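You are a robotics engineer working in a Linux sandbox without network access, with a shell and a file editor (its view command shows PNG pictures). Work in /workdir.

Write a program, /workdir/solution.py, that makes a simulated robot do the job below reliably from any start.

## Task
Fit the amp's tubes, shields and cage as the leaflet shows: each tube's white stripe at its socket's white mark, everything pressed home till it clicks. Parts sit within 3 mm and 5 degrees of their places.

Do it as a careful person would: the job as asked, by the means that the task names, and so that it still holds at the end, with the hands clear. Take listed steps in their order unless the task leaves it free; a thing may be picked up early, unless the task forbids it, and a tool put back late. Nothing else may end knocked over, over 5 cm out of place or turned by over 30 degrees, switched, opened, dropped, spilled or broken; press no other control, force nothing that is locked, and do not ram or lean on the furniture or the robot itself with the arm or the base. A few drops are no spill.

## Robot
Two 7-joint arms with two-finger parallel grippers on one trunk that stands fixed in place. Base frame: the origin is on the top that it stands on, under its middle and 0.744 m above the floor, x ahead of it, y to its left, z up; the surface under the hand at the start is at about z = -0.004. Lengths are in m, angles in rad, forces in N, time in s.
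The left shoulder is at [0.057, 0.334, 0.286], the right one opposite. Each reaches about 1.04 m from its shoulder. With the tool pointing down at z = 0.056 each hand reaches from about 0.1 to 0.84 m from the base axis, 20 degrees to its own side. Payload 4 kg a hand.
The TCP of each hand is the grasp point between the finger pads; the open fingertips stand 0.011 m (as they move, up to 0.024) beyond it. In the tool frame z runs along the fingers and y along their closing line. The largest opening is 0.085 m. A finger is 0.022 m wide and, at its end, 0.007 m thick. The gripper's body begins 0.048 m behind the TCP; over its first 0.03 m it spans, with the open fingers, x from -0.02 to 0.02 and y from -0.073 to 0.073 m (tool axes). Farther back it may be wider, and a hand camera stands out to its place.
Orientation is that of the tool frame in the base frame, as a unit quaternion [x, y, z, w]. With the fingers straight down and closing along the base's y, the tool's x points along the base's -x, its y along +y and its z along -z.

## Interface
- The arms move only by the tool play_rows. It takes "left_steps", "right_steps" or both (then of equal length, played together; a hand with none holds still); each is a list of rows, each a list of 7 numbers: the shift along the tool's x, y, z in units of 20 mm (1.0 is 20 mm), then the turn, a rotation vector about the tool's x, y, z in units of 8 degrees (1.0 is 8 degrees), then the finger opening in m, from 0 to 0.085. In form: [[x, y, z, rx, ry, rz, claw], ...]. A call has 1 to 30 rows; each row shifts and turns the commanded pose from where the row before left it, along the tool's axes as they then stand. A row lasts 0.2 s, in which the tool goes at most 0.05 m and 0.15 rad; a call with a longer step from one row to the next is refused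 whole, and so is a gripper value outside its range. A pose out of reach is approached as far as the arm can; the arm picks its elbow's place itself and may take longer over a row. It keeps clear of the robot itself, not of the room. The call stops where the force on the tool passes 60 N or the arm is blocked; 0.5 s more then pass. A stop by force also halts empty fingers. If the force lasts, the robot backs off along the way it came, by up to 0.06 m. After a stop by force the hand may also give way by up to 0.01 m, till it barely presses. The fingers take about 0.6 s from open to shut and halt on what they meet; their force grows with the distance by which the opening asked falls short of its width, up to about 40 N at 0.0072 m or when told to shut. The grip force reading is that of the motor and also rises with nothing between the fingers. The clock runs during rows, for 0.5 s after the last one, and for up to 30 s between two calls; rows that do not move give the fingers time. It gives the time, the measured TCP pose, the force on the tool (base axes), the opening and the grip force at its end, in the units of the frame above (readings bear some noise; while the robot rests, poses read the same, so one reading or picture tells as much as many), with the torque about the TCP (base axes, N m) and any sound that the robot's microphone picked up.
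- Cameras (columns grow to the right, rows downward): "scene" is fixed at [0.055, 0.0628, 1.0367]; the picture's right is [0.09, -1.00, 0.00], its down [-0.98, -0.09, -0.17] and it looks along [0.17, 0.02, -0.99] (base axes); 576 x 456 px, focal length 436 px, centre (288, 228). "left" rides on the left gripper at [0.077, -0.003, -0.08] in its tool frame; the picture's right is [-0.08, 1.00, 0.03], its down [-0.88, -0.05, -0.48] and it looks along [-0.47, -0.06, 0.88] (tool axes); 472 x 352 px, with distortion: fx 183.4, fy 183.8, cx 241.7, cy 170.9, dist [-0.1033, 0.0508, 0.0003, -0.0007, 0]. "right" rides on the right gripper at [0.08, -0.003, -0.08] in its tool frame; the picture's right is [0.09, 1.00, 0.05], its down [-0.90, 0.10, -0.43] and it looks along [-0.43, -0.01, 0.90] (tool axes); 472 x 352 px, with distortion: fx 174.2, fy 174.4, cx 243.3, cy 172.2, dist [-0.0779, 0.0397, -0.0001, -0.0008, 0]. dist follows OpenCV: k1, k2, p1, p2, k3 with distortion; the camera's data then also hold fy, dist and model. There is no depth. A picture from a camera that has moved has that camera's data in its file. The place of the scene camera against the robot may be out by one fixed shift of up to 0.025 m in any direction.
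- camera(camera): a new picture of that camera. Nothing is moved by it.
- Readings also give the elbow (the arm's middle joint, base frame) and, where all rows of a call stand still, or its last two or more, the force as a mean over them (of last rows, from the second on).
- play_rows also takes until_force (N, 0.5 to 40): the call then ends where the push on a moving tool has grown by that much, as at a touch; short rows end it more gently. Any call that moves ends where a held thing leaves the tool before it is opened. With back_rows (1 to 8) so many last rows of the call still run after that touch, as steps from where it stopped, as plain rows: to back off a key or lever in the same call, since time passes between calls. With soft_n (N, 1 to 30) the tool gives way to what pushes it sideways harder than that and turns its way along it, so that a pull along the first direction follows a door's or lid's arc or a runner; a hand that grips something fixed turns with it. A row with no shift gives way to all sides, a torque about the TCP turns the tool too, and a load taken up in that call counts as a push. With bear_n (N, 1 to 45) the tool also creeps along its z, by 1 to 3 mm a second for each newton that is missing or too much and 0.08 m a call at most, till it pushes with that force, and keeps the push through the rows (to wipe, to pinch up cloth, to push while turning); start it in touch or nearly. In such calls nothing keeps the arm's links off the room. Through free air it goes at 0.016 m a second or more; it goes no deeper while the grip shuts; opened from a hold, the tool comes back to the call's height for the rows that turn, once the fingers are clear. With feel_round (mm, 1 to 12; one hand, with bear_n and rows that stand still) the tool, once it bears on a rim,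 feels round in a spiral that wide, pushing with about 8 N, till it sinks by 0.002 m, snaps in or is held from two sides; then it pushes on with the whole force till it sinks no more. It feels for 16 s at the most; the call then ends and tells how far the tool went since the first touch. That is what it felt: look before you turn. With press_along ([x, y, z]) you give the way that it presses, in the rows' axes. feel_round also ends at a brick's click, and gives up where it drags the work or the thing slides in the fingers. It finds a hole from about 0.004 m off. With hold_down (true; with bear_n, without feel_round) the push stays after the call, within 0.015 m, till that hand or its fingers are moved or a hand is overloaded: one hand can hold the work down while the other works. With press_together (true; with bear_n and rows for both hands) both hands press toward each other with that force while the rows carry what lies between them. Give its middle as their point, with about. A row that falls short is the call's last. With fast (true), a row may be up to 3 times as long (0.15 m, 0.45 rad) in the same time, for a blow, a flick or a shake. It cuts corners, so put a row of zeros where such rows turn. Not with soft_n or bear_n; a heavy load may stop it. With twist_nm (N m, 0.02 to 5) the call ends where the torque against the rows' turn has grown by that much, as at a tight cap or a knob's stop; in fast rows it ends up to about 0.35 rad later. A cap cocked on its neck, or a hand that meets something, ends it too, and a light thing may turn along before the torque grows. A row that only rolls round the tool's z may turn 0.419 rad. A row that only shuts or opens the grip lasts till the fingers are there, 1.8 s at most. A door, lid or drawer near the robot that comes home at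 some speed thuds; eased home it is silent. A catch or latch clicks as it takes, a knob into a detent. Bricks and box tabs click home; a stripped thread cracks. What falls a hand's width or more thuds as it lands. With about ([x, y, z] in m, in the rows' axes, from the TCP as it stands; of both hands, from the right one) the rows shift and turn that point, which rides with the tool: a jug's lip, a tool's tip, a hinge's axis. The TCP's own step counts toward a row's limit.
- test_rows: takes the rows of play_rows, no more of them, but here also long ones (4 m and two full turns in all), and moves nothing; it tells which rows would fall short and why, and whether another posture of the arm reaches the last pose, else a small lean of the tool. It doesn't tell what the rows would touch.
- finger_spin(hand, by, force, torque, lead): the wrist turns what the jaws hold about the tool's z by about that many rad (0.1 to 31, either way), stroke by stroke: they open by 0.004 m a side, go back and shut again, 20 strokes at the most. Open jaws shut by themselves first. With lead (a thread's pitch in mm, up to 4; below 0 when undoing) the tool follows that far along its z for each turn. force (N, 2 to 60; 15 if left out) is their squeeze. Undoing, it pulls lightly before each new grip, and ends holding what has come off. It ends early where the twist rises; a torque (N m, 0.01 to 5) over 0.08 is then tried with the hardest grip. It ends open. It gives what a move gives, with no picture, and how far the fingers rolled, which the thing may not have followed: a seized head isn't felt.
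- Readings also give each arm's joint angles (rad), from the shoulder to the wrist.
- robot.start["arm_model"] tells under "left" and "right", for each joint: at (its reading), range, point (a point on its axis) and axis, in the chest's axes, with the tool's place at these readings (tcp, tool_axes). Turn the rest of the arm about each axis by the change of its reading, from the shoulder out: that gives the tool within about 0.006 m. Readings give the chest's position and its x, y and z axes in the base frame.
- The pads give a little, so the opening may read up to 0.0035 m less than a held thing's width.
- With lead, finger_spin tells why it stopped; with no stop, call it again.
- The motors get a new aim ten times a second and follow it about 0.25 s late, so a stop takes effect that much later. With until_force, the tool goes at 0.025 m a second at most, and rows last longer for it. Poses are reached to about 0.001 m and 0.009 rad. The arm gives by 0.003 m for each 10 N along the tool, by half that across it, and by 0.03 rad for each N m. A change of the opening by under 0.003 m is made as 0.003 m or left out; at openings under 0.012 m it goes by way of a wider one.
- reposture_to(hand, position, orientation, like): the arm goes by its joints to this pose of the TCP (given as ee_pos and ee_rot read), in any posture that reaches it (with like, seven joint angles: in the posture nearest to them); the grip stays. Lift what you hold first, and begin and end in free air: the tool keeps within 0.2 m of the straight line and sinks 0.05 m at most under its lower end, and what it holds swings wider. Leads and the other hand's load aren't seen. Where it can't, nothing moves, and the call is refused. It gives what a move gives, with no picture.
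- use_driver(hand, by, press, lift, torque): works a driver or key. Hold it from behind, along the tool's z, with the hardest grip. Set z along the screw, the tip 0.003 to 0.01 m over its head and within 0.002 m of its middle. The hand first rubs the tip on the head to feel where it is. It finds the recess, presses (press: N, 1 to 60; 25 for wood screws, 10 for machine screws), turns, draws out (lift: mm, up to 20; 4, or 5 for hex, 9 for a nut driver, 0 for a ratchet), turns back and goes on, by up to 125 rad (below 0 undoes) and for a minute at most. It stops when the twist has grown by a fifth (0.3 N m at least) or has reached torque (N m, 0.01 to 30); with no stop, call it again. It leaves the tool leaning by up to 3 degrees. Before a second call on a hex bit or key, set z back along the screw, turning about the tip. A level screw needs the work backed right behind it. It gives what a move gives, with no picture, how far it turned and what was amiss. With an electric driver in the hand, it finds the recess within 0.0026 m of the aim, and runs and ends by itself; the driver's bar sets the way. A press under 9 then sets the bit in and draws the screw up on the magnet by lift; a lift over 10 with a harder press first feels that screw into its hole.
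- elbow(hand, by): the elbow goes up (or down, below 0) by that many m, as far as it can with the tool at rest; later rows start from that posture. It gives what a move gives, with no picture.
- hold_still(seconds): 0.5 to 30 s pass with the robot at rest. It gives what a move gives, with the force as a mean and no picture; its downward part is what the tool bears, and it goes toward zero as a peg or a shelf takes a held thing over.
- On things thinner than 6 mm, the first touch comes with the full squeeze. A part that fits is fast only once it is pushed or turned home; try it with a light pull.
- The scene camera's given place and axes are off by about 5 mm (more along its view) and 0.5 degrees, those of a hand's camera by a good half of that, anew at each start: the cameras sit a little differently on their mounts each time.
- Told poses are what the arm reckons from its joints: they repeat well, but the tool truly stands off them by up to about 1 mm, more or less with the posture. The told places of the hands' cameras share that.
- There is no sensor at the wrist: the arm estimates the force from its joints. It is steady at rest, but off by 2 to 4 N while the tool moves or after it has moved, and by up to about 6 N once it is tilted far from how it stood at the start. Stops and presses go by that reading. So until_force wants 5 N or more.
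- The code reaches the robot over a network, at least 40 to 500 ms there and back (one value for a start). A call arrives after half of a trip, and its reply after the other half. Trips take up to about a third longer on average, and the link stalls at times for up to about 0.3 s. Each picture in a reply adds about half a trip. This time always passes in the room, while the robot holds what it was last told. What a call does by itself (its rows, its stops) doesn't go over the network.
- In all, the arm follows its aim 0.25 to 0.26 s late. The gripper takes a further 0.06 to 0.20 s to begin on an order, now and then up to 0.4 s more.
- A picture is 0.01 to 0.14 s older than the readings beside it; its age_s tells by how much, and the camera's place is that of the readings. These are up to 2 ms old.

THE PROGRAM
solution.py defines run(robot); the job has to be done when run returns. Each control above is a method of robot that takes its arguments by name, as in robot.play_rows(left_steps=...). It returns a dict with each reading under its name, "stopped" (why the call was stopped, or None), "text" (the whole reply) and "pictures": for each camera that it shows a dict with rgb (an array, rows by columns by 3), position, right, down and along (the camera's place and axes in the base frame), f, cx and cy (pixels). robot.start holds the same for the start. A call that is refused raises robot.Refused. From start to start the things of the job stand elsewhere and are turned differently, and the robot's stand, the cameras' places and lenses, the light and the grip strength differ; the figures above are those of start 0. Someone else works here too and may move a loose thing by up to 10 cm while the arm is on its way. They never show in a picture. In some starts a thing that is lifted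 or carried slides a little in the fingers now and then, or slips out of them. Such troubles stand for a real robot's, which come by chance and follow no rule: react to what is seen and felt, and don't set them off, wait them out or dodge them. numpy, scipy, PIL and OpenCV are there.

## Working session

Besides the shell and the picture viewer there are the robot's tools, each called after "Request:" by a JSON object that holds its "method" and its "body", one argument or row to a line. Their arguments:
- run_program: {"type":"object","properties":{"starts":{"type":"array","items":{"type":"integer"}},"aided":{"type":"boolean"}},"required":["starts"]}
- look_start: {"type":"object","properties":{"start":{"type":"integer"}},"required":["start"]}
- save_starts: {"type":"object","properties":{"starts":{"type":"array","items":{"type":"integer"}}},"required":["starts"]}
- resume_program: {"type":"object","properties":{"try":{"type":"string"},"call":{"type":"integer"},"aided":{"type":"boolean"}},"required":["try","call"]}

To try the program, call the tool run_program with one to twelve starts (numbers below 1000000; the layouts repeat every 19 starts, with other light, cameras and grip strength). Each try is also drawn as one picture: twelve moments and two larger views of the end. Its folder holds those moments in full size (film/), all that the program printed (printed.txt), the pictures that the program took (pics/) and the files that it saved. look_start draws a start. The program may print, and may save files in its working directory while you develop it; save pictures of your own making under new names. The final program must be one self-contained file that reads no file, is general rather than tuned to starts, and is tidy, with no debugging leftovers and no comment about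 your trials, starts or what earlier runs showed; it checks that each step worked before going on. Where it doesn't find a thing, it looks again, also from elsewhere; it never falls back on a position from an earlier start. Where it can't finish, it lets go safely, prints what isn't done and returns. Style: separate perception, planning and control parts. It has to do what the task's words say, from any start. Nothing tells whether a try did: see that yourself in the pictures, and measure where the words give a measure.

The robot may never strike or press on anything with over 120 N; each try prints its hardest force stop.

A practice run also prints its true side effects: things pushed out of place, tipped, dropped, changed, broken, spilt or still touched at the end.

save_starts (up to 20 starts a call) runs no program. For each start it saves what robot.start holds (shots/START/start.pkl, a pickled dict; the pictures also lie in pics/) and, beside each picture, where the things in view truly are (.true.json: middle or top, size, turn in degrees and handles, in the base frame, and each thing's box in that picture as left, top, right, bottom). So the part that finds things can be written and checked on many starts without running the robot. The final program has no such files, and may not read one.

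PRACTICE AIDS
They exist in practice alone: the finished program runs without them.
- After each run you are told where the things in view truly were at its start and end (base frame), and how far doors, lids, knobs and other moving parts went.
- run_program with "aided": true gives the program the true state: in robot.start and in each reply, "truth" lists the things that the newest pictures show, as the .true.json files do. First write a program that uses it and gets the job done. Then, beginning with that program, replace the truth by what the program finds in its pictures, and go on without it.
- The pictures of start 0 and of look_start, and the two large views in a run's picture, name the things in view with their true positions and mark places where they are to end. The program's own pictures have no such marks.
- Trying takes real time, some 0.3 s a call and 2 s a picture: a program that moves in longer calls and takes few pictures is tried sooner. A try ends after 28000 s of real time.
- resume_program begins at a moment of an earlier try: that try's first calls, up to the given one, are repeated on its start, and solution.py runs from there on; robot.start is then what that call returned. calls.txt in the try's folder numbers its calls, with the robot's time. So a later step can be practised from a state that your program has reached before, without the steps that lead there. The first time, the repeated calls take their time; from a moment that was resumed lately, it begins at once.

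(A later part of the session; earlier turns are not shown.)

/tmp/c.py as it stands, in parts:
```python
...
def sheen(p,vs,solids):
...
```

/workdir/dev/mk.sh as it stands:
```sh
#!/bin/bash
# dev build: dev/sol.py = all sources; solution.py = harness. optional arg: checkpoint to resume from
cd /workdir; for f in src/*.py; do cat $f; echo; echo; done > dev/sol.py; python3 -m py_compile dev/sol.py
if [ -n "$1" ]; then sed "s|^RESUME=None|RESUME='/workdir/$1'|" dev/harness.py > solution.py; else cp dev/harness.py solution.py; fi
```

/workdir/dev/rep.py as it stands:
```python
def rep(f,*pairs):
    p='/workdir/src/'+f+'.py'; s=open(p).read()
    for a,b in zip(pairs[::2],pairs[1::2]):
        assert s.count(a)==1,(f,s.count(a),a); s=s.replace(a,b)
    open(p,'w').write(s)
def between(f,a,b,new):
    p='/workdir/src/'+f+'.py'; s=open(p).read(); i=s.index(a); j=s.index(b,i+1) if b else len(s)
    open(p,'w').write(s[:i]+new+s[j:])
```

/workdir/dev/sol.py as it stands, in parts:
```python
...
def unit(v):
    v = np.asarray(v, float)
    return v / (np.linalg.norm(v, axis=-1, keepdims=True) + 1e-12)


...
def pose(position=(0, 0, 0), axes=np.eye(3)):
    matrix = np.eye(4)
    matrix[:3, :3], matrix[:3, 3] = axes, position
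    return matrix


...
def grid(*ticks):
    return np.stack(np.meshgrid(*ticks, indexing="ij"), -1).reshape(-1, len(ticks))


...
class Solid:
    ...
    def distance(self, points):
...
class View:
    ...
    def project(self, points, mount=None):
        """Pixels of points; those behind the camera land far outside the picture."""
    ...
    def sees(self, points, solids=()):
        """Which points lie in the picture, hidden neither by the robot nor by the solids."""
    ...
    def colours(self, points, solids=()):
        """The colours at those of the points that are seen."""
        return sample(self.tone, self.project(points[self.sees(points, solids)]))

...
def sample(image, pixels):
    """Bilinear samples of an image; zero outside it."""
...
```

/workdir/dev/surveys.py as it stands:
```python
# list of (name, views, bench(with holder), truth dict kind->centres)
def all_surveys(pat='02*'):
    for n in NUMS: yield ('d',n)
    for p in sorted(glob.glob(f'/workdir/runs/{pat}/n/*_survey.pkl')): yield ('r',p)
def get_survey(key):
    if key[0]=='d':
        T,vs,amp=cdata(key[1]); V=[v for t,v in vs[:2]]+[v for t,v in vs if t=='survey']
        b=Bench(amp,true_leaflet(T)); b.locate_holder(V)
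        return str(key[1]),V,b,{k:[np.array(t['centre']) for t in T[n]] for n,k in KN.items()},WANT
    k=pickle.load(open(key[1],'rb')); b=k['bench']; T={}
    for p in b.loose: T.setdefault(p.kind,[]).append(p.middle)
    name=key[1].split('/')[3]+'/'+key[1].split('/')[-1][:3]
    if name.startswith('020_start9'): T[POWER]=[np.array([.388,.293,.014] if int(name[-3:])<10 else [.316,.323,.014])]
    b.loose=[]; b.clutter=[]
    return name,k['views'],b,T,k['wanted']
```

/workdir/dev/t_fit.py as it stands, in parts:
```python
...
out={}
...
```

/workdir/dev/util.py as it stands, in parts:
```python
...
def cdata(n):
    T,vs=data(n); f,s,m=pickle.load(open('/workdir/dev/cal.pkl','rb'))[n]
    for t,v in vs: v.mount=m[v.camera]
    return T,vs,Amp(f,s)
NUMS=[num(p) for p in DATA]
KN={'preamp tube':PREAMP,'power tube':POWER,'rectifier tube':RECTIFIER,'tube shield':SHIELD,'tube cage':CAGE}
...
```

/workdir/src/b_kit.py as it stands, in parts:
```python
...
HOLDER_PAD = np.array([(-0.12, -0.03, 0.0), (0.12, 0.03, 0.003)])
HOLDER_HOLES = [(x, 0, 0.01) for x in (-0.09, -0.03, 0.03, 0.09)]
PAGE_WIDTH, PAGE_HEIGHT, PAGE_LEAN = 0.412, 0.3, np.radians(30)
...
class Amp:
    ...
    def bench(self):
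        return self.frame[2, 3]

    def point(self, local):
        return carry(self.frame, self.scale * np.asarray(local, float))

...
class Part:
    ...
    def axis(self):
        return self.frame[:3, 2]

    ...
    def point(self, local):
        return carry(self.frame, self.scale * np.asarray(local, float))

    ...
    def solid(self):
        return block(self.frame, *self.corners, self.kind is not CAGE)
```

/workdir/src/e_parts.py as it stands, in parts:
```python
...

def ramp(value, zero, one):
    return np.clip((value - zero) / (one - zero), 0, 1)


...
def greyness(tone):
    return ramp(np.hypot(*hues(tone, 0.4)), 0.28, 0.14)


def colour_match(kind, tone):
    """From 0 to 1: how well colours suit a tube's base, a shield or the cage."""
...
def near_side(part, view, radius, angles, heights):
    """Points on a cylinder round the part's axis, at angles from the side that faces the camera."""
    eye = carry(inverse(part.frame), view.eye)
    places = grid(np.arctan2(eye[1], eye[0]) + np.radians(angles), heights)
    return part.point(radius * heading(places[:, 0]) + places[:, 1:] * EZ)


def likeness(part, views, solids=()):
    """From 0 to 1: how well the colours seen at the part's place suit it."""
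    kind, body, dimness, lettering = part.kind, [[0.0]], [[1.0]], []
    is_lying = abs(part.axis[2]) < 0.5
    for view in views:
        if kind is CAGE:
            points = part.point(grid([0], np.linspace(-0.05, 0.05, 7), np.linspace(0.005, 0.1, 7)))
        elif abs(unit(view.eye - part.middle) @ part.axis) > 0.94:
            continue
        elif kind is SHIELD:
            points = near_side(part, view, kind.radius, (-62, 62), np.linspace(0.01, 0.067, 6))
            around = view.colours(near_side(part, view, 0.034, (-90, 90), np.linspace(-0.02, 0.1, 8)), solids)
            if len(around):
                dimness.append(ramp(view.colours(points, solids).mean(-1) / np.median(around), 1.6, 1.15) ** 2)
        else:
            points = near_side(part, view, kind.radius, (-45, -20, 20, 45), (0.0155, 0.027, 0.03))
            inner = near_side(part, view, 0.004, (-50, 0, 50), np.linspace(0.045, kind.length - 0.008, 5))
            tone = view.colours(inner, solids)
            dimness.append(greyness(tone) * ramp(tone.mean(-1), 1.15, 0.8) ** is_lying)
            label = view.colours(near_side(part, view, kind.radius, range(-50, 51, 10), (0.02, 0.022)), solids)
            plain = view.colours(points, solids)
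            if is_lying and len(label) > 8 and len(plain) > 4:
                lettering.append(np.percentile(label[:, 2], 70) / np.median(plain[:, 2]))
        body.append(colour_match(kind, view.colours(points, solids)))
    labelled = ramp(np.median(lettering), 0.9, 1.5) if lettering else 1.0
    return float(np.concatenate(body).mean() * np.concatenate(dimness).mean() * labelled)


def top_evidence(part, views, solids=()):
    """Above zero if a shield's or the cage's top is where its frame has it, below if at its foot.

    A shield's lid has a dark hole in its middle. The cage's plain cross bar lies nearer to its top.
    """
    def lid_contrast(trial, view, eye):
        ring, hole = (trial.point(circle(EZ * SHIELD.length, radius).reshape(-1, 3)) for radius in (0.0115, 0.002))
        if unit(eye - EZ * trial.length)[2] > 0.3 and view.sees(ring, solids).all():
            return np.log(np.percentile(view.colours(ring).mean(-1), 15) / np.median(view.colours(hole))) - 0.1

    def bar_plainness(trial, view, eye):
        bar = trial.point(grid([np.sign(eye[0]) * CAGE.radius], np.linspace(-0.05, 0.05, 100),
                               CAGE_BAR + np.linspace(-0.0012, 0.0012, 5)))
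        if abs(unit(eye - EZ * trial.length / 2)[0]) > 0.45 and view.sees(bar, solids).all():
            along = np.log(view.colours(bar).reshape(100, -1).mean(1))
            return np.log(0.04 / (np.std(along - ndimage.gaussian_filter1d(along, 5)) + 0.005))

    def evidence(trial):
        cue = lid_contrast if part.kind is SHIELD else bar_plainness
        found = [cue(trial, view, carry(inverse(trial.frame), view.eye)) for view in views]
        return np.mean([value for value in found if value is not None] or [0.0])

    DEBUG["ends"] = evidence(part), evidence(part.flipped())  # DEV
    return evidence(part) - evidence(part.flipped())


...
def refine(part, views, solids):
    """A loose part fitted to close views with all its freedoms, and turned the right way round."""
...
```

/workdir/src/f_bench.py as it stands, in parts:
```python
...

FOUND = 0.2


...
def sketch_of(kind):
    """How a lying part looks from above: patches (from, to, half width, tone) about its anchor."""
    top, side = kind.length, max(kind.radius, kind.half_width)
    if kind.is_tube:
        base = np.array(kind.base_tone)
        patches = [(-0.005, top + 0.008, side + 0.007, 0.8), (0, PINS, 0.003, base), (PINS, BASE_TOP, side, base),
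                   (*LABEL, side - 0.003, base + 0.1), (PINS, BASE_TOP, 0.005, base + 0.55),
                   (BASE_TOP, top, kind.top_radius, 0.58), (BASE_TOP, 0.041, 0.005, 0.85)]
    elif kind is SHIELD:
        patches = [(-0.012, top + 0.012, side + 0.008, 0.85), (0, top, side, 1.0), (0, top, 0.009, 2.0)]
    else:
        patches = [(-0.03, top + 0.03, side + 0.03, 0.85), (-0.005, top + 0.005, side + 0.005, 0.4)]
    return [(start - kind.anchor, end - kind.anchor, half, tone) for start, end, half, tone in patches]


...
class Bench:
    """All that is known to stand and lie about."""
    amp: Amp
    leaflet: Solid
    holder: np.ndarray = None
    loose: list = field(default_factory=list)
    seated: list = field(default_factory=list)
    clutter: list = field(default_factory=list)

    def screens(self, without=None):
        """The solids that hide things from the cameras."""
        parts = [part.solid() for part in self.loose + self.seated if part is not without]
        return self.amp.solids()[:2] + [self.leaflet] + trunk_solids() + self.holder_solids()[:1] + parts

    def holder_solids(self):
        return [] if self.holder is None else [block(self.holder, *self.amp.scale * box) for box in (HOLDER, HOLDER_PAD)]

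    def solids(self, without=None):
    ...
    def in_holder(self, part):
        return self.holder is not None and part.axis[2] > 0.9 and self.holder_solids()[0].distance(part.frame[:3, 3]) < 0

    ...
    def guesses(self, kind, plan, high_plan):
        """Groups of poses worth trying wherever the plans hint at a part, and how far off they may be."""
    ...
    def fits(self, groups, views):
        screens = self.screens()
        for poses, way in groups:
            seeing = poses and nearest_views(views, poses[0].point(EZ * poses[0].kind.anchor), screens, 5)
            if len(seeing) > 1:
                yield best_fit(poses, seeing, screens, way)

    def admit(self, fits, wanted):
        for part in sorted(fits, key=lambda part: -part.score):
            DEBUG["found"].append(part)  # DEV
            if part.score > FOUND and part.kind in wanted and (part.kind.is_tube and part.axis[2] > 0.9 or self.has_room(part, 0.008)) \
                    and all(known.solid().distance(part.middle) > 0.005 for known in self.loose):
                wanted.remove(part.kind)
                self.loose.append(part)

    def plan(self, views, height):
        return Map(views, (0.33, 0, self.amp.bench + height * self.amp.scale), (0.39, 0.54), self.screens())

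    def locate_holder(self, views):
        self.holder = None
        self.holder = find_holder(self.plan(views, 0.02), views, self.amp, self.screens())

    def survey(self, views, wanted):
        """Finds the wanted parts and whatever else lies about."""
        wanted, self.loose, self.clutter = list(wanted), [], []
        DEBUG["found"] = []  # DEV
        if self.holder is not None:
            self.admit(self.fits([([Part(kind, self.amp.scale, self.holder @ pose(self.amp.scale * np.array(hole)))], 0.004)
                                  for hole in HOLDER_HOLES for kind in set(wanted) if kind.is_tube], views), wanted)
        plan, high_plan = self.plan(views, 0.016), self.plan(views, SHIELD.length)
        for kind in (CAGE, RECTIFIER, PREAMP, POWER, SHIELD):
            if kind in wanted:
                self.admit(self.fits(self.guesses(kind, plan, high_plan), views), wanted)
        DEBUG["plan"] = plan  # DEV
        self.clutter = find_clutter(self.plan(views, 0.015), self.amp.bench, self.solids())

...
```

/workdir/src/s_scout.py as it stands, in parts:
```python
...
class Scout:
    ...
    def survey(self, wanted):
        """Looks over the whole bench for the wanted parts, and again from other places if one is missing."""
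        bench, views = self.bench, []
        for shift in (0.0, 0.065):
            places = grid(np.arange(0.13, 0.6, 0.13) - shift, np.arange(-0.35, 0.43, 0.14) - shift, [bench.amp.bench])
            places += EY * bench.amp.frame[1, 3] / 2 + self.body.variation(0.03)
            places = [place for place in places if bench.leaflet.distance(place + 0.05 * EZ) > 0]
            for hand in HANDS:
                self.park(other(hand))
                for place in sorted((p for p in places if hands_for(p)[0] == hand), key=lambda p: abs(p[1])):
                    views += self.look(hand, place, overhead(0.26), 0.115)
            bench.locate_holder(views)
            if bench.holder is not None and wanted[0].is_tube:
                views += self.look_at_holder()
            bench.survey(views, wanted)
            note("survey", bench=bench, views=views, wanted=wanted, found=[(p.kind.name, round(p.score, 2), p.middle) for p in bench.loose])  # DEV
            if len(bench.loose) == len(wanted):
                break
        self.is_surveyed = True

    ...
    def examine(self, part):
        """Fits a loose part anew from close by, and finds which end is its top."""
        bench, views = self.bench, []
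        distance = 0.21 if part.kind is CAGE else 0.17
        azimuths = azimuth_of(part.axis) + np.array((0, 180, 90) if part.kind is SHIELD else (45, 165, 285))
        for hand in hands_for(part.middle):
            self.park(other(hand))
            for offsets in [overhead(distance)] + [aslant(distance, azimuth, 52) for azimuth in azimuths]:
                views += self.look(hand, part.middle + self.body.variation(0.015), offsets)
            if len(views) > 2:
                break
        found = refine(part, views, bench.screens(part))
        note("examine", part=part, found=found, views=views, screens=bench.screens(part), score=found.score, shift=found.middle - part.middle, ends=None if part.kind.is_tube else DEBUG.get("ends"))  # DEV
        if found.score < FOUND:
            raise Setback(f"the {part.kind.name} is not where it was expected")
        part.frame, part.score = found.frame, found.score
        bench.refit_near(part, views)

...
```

```bash
cd /workdir && cat > /tmp/e.py <<'E'
exec(open('/workdir/dev/rep.py').read())
between('e_parts','def likeness(','def top_evidence','''def sheen(shield, view, solids):
    """How much the light changes round a shield; flat things show none. None if it isn't seen."""
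    points = near_side(shield, view, SHIELD.radius, range(-40, 41, 10), np.linspace(0.012, 0.065, 6)).reshape(9, 6, 3)
    seen = view.sees(points, solids).all(0)
    if seen.sum() < 3:
        return None
    light = np.median(sample(view.tone, view.project(points[:, seen])).mean(-1), axis=1)
    return ramp(np.median(np.abs(np.diff(np.log(light + 0.1)))), 0.005, 0.09)


def lettering(tube, view, solids):
    """How much a tube's label stands out from its base. None if it isn't seen."""
    label = view.colours(near_side(tube, view, tube.kind.radius, range(-50, 51, 10), (0.02, 0.022)), solids)
    plain = view.colours(near_side(tube, view, tube.kind.radius, *PLAIN_BASE), solids)
    if len(label) <= 8 or len(plain) <= 4:
        return None
    return ramp(np.percentile(label[:, 2], 70) / np.median(plain[:, 2]), 0.9, 1.5)


def likeness(part, views, solids=()):
    """From 0 to 1: how well the colours seen at the part's place suit it."""
    kind, body, dimness, marks = part.kind, [[0.0]], [[1.0]], []
    is_lying = abs(part.axis[2]) < 0.5
    for view in views:
        if kind is CAGE:
            points = part.point(grid([0], np.linspace(-0.05, 0.05, 7), np.linspace(0.005, 0.1, 7)))
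        elif abs(unit(view.eye - part.middle) @ part.axis) > 0.94:
            continue
        elif kind is SHIELD:
            points = near_side(part, view, kind.radius, (-62, 62), np.linspace(0.01, 0.067, 6))
            around = view.colours(near_side(part, view, 0.034, (-90, 90), np.linspace(-0.02, 0.1, 8)), solids)
            if len(around):
                dimness.append(ramp(view.colours(points, solids).mean(-1) / np.median(around), 1.6, 1.15) ** 2)
        else:
            points = near_side(part, view, kind.radius, *PLAIN_BASE)
            inner = near_side(part, view, 0.004, (-50, 0, 50), np.linspace(0.045, kind.length - 0.008, 5))
            tone = view.colours(inner, solids)
            dimness.append(greyness(tone) * ramp(tone.mean(-1), 1.15, 0.8) ** is_lying)
        body.append(colour_match(kind, view.colours(points, solids)))
        if is_lying and kind is not CAGE:
            marks.append((lettering if kind.is_tube else sheen)(part, view, solids))
    marked = np.median([mark for mark in marks if mark is not None] or [0.4 if marks else 1.0])
    return float(np.concatenate(body).mean() * np.concatenate(dimness).mean() * marked)


''')
rep('e_parts','''def ramp(value''','''PLAIN_BASE = (-45, -20, 20, 45), (0.0155, 0.027, 0.03)


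def ramp(value''')
rep('f_bench','FOUND = 0.2\n','GLIMPSED, FOUND = 0.11, 0.16\n',
'''    clutter: list = field(default_factory=list)
''','''    clutter: list = field(default_factory=list)
    mistaken: list = field(default_factory=list)
''','''    """All that is known to stand and lie about."""''','''    """All that is known to stand and lie about, and the parts that a close look did not bear out."""''')
between('f_bench','    def admit(self','    def plan(self','''    def admit(self, fits, wanted):
        """Takes the best of the fits for loose parts, and strikes them off the wanted list."""
        def rank(part):
            errors = [known for known in self.mistaken if known.kind is part.kind and known.solid().distance(part.middle) < 0]
            return -part.score * 0.5 ** len(errors)

        for part in sorted(fits, key=rank):
            DEBUG["found"].append(part)  # DEV
            has_room = self.has_room(part, 0.008) or part.kind.is_tube and self.in_holder(part)
            is_new = all(known.solid().distance(part.middle) > 0.005 for known in self.loose)
            if part.score > GLIMPSED and part.kind in wanted and has_room and is_new:
                wanted.remove(part.kind)
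                self.loose.append(part)

''')
between('f_bench','        if self.holder is not None:\n            self.admit','        plan, high_plan = self.plan','')
rep('f_bench','''        if kind.is_tube:
            for cell in peaks''','''        if kind.is_tube and self.holder is not None:
            for hole in amp.scale * np.array(HOLDER_HOLES):
                yield [Part(kind, amp.scale, self.holder @ pose(hole))], 0.004
        if kind.is_tube:
            for cell in peaks''')
rep('s_scout','''        if found.score < FOUND:
''','''        if found.score < FOUND:
            bench.mistaken.append(part)
''','''            if len(bench.loose) == len(wanted):''','''            if sum(part.score > FOUND for part in bench.loose) == len(wanted):''')
E
python3 /tmp/e.py; sed -n '/def survey/,/clutter = find/p' src/f_bench.py; cat dev/t_fit.py
```

```text
    def survey(self, views, wanted):
        """Finds the wanted parts and whatever else lies about."""
        wanted, self.loose, self.clutter = list(wanted), [], []
        DEBUG["found"] = []  # DEV
        plan, high_plan = self.plan(views, 0.016), self.plan(views, SHIELD.length)
        for kind in (CAGE, RECTIFIER, PREAMP, POWER, SHIELD):
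            if kind in wanted:
                self.admit(self.fits(self.guesses(kind, plan, high_plan), views), wanted)
        DEBUG["plan"] = plan  # DEV
        self.clutter = find_clutter(self.plan(views, 0.015), self.amp.bench, self.solids())
from util import *
import time
KN={'preamp tube':PREAMP,'power tube':POWER,'rectifier tube':RECTIFIER,'tube shield':SHIELD,'tube cage':CAGE}
out={}
for n in NUMS:
    if n in (14,18,20,22): continue
    T,vs,amp=cdata(n)
    for name,k in KN.items():
        for i,t in enumerate(T.get(name,[])):
            V=[v for g,v in vs if g==f'{name}{i}']
            if t['tilt']<45: continue
            best=None;t0=time.time()
            for d in np.radians(np.arange(0,360,20)):
                p=lying(k,amp,np.array(t['centre']),d)
                f,s=fit_outline(p.outline,p.frame,on_bench(p.middle,.003,.2),V,rounds=(1,))
                if best is None or s>best.score: best=replace(p,frame=f,score=s)
            p=best
            f,s=fit_outline(p.outline,p.frame,on_bench(p.middle,.002,.05)+[slide(EZ*.002),pivot(p.middle,p.frame[:3,1]*.05)],V)
            p=replace(p,frame=f,score=s)
            print(n,name,round(best.score,2),round(s,2),np.round((p.middle-t['centre'])@p.frame[:3,:3]*1e3,1),np.degrees(np.arccos(p.axis[2])).round(1),t['tilt'],np.degrees(np.arctan2(p.axis[1],p.axis[0])).round(),t['yaw'],round(time.time()-t0,1))
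            out[n,name,i]=f
pickle.dump(out,open('fits.pkl','wb'))
```

```bash
cd /workdir && cat > /tmp/e.py <<'E'
exec(open('/workdir/dev/rep.py').read())
rep('f_bench','''        if kind.is_tube and self.holder is not None:
            for hole in amp.scale * np.array(HOLDER_HOLES):
                yield [Part(kind, amp.scale, self.holder @ pose(hole))], 0.004
''','','''        plan, high_plan = self.plan''','''        holes = [] if self.holder is None else [self.holder @ pose(hole) for hole in self.amp.scale * HOLDER_HOLES]
        in_holes = list(self.fits([([Part(kind, self.amp.scale, hole)], 0.004)
                                   for hole in holes for kind in set(wanted) if kind.is_tube], views))
        self.admit([tube for tube in in_holes if tube.score > FOUND], wanted)
        plan, high_plan = self.plan''','''                self.admit(self.fits(self.guesses(kind, plan, high_plan), views), wanted)''',
'''                faint = [tube for tube in in_holes if tube.kind is kind]
                self.admit([*faint, *self.fits(self.guesses(kind, plan, high_plan), views)], wanted)''')
rep('b_kit','HOLDER_HOLES = [(x, 0, 0.01) for x in (-0.09, -0.03, 0.03, 0.09)]','HOLDER_HOLES = grid((-0.09, -0.03, 0.03, 0.09), [0], [0.01])')
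rep('p_grasp','amp.scale * np.array(HOLDER_HOLES)','amp.scale * HOLDER_HOLES')
E
python3 /tmp/e.py; cat > dev/t_ex.py <<'E'
exec(open('/workdir/dev/util.py').read()); exec(open('/workdir/dev/surveys.py').read())
from multiprocessing import Pool
cv2.setNumThreads(1)
def one(n):
    name,V,b,T,W=get_survey(('d',n)); _,vs,_=cdata(n); b.survey(V,W); s=f'{n:2d}'
    for nm,k in KN.items():
        for i,c in enumerate(T[k]):
            P=[p for p in b.loose if p.kind is k and np.linalg.norm(p.middle-c)<.06]
            if not P: s+=f' {nm} MISSING'; continue
            p=min(P,key=lambda p:np.linalg.norm(p.middle-c)); f=refine(p,[v for g,v in vs if g==f'{nm}{i}'],b.screens(p))
            s+=f" {k.name[:3]}{'^'*int(abs(p.axis[2])>.9)} {p.score*100:.0f}>{f.score*100:.0f}({np.linalg.norm(f.middle-c)*1000:.0f})"
    return s
with Pool(2) as P:
    for s in P.imap(one,NUMS): print(s,flush=True)
E
timeout 579 python3 dev/t_ex.py
```

```text
 0 pre 43>43(1) pre 28>38(1) pow 37>35(1) rec^ 42>40(1) shi 58>47(1) shi 42>49(1) cag 52>56(1)
 1 pre 46>49(1) pre 51>41(1) pow 31>42(1) rec 41>50(1) shi 49>47(1) shi 39>42(1) cag 57>57(2)
 2 pre 39>43(1) pre^ 23>28(1) pow^ 37>40(1) rec^ 28>27(3) shi 40>40(1) shi 37>54(1) cag 48>61(2)
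 3 pre 54>52(1) pre 48>42(1) pow 45>55(0) rec^ 42>39(2) shi 49>42(1) shi 44>39(2) cag 55>56(1)
 4 pre 45>34(1) pre 55>47(0) pow 44>44(1) rec^ 34>43(2) shi 32>48(1) shi 24>43(1) cag 49>50(1)
 5 pre 52>52(1) pre 50>55(1) pow^ 19>24(2) rec 48>57(1) shi 46>38(1) shi 46>38(3) cag 42>57(1)
 6 pre 44>47(1) pre 55>39(1) pow 42>48(1) rec 51>48(2) shi 34>33(1) shi 49>41(1) cag 45>59(1)
 7 pre 43>39(1) pre 34>42(1) pow^ 34>33(2) rec 42>47(2) shi 50>50(1) shi 41>43(2) cag 43>61(2)
 8 pre 46>45(1) pre 47>49(2) pow^ 24>22(2) rec^ 45>48(1) shi 41>40(3) shi 41>43(3) cag 51>52(1)
 9 pre 29>35(2) pre 20>40(1) pow 25>32(2) rec 22>27(1) shi 43>38(1) shi 44>38(2) cag 58>61(1)
10 pre 43>56(0) pre 42>49(1) pow 42>52(1) rec 49>54(1) shi 65>64(1) shi 36>45(1) cag 59>59(0)
11 pre 45>45(1) pre 25>41(1) pow 41>50(1) rec 49>55(1) shi^ 41>44(3) shi 35>48(0) cag 47>54(1)
12 pre 35>43(1) pre 36>40(2) pow^ 37>39(1) rec 47>41(1) shi 30>37(1) shi 37>38(1) cag 41>40(2)
13 pre 35>38(1) pre 29>30(1) pow^ 28>38(1) rec^ 16>26(2) shi 29>27(2) shi 20>32(1) cag 39>58(2)
14 pre 24>0(5) pre 43>39(1) pow^ 32>34(1) rec 36>0(5) shi 40>42(1) shi 37>39(1) cag 49>56(1)
15 pre 52>54(1) pre 48>54(1) pow 47>50(1) rec^ 52>45(2) shi 47>44(1) shi 47>38(1) cag 53>58(1)
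16 pre 50>49(1) pre 51>48(1) pow 49>52(1) rec^ 49>35(0) shi 58>67(0) shi 64>58(1) cag 60>60(1)
17 pre 53>47(1) pre 46>45(2) pow 45>45(1) rec 45>45(1) shi 48>47(1) shi 56>51(2) cag 51>62(1)
18 pre 41>48(1) pre 30>39(2) pow^ 23>27(2) rec 38>44(1) shi 43>36(1) shi 42>4(3) cag 45>46(1)
20 pre 35>0(6) pre 41>48(1) pow 40>42(1) rec 39>43(0) shi 46>48(1) cag 56>57(2)
22 pre 43>49(2) pre 45>47(1) pow 39>40(1) rec^ 37>41(2) shi 43>43(3) shi 38>6(8) cag 51>42(1)
28 pre 33>40(2) pre 38>35(3) pow 31>38(2) rec 26>35(2) shi 40>46(0) shi 44>34(1) cag 48>51(1)
```

```bash
cd /workdir && dev/mk.sh
cat > dev/names.py <<'E'
import ast,builtins,sys
src=open(sys.argv[1]).read(); t=ast.parse(src)
defined=set(dir(builtins)); used={}; attrs=set(); defs={}
for n in ast.walk(t):
    if isinstance(n,(ast.FunctionDef,ast.ClassDef)): defined.add(n.name); defs[n.name]=n.lineno
    elif isinstance(n,ast.Name):
        if isinstance(n.ctx,ast.Store): defined.add(n.id); defs.setdefault(n.id,n.lineno)
        else: used.setdefault(n.id,n.lineno)
    elif isinstance(n,ast.arg): defined.add(n.arg)
    elif isinstance(n,ast.alias): defined.add(n.asname or n.name); defs[n.asname or n.name]=0
    elif isinstance(n,ast.ExceptHandler) and n.name: defined.add(n.name)
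    elif isinstance(n,ast.Attribute): attrs.add(n.attr)
print('undefined',{k:v for k,v in used.items() if k not in defined})
print('unused',{k:v for k,v in defs.items() if k not in used and k not in attrs and not k.startswith('_')})
for f in ast.walk(t):
    if isinstance(f,ast.FunctionDef):
        st={n.id for n in ast.walk(f) if isinstance(n,ast.Name) and isinstance(n.ctx,ast.Store)}|{a.arg for a in f.args.args}
        ld={n.id for n in ast.walk(f) if isinstance(n,ast.Name) and isinstance(n.ctx,ast.Load)}
        if st-ld-{'_','self'}: print(f.name,'unused locals',st-ld-{'_','self'})
print('long',[i+1 for i,l in enumerate(src.split('\n')) if len(l)>125 and '# DEV' not in l])
E
python3 dev/names.py dev/sol.py
```

```text
undefined {}
unused {'angle_between': 54}
long [1009, 1128]
```

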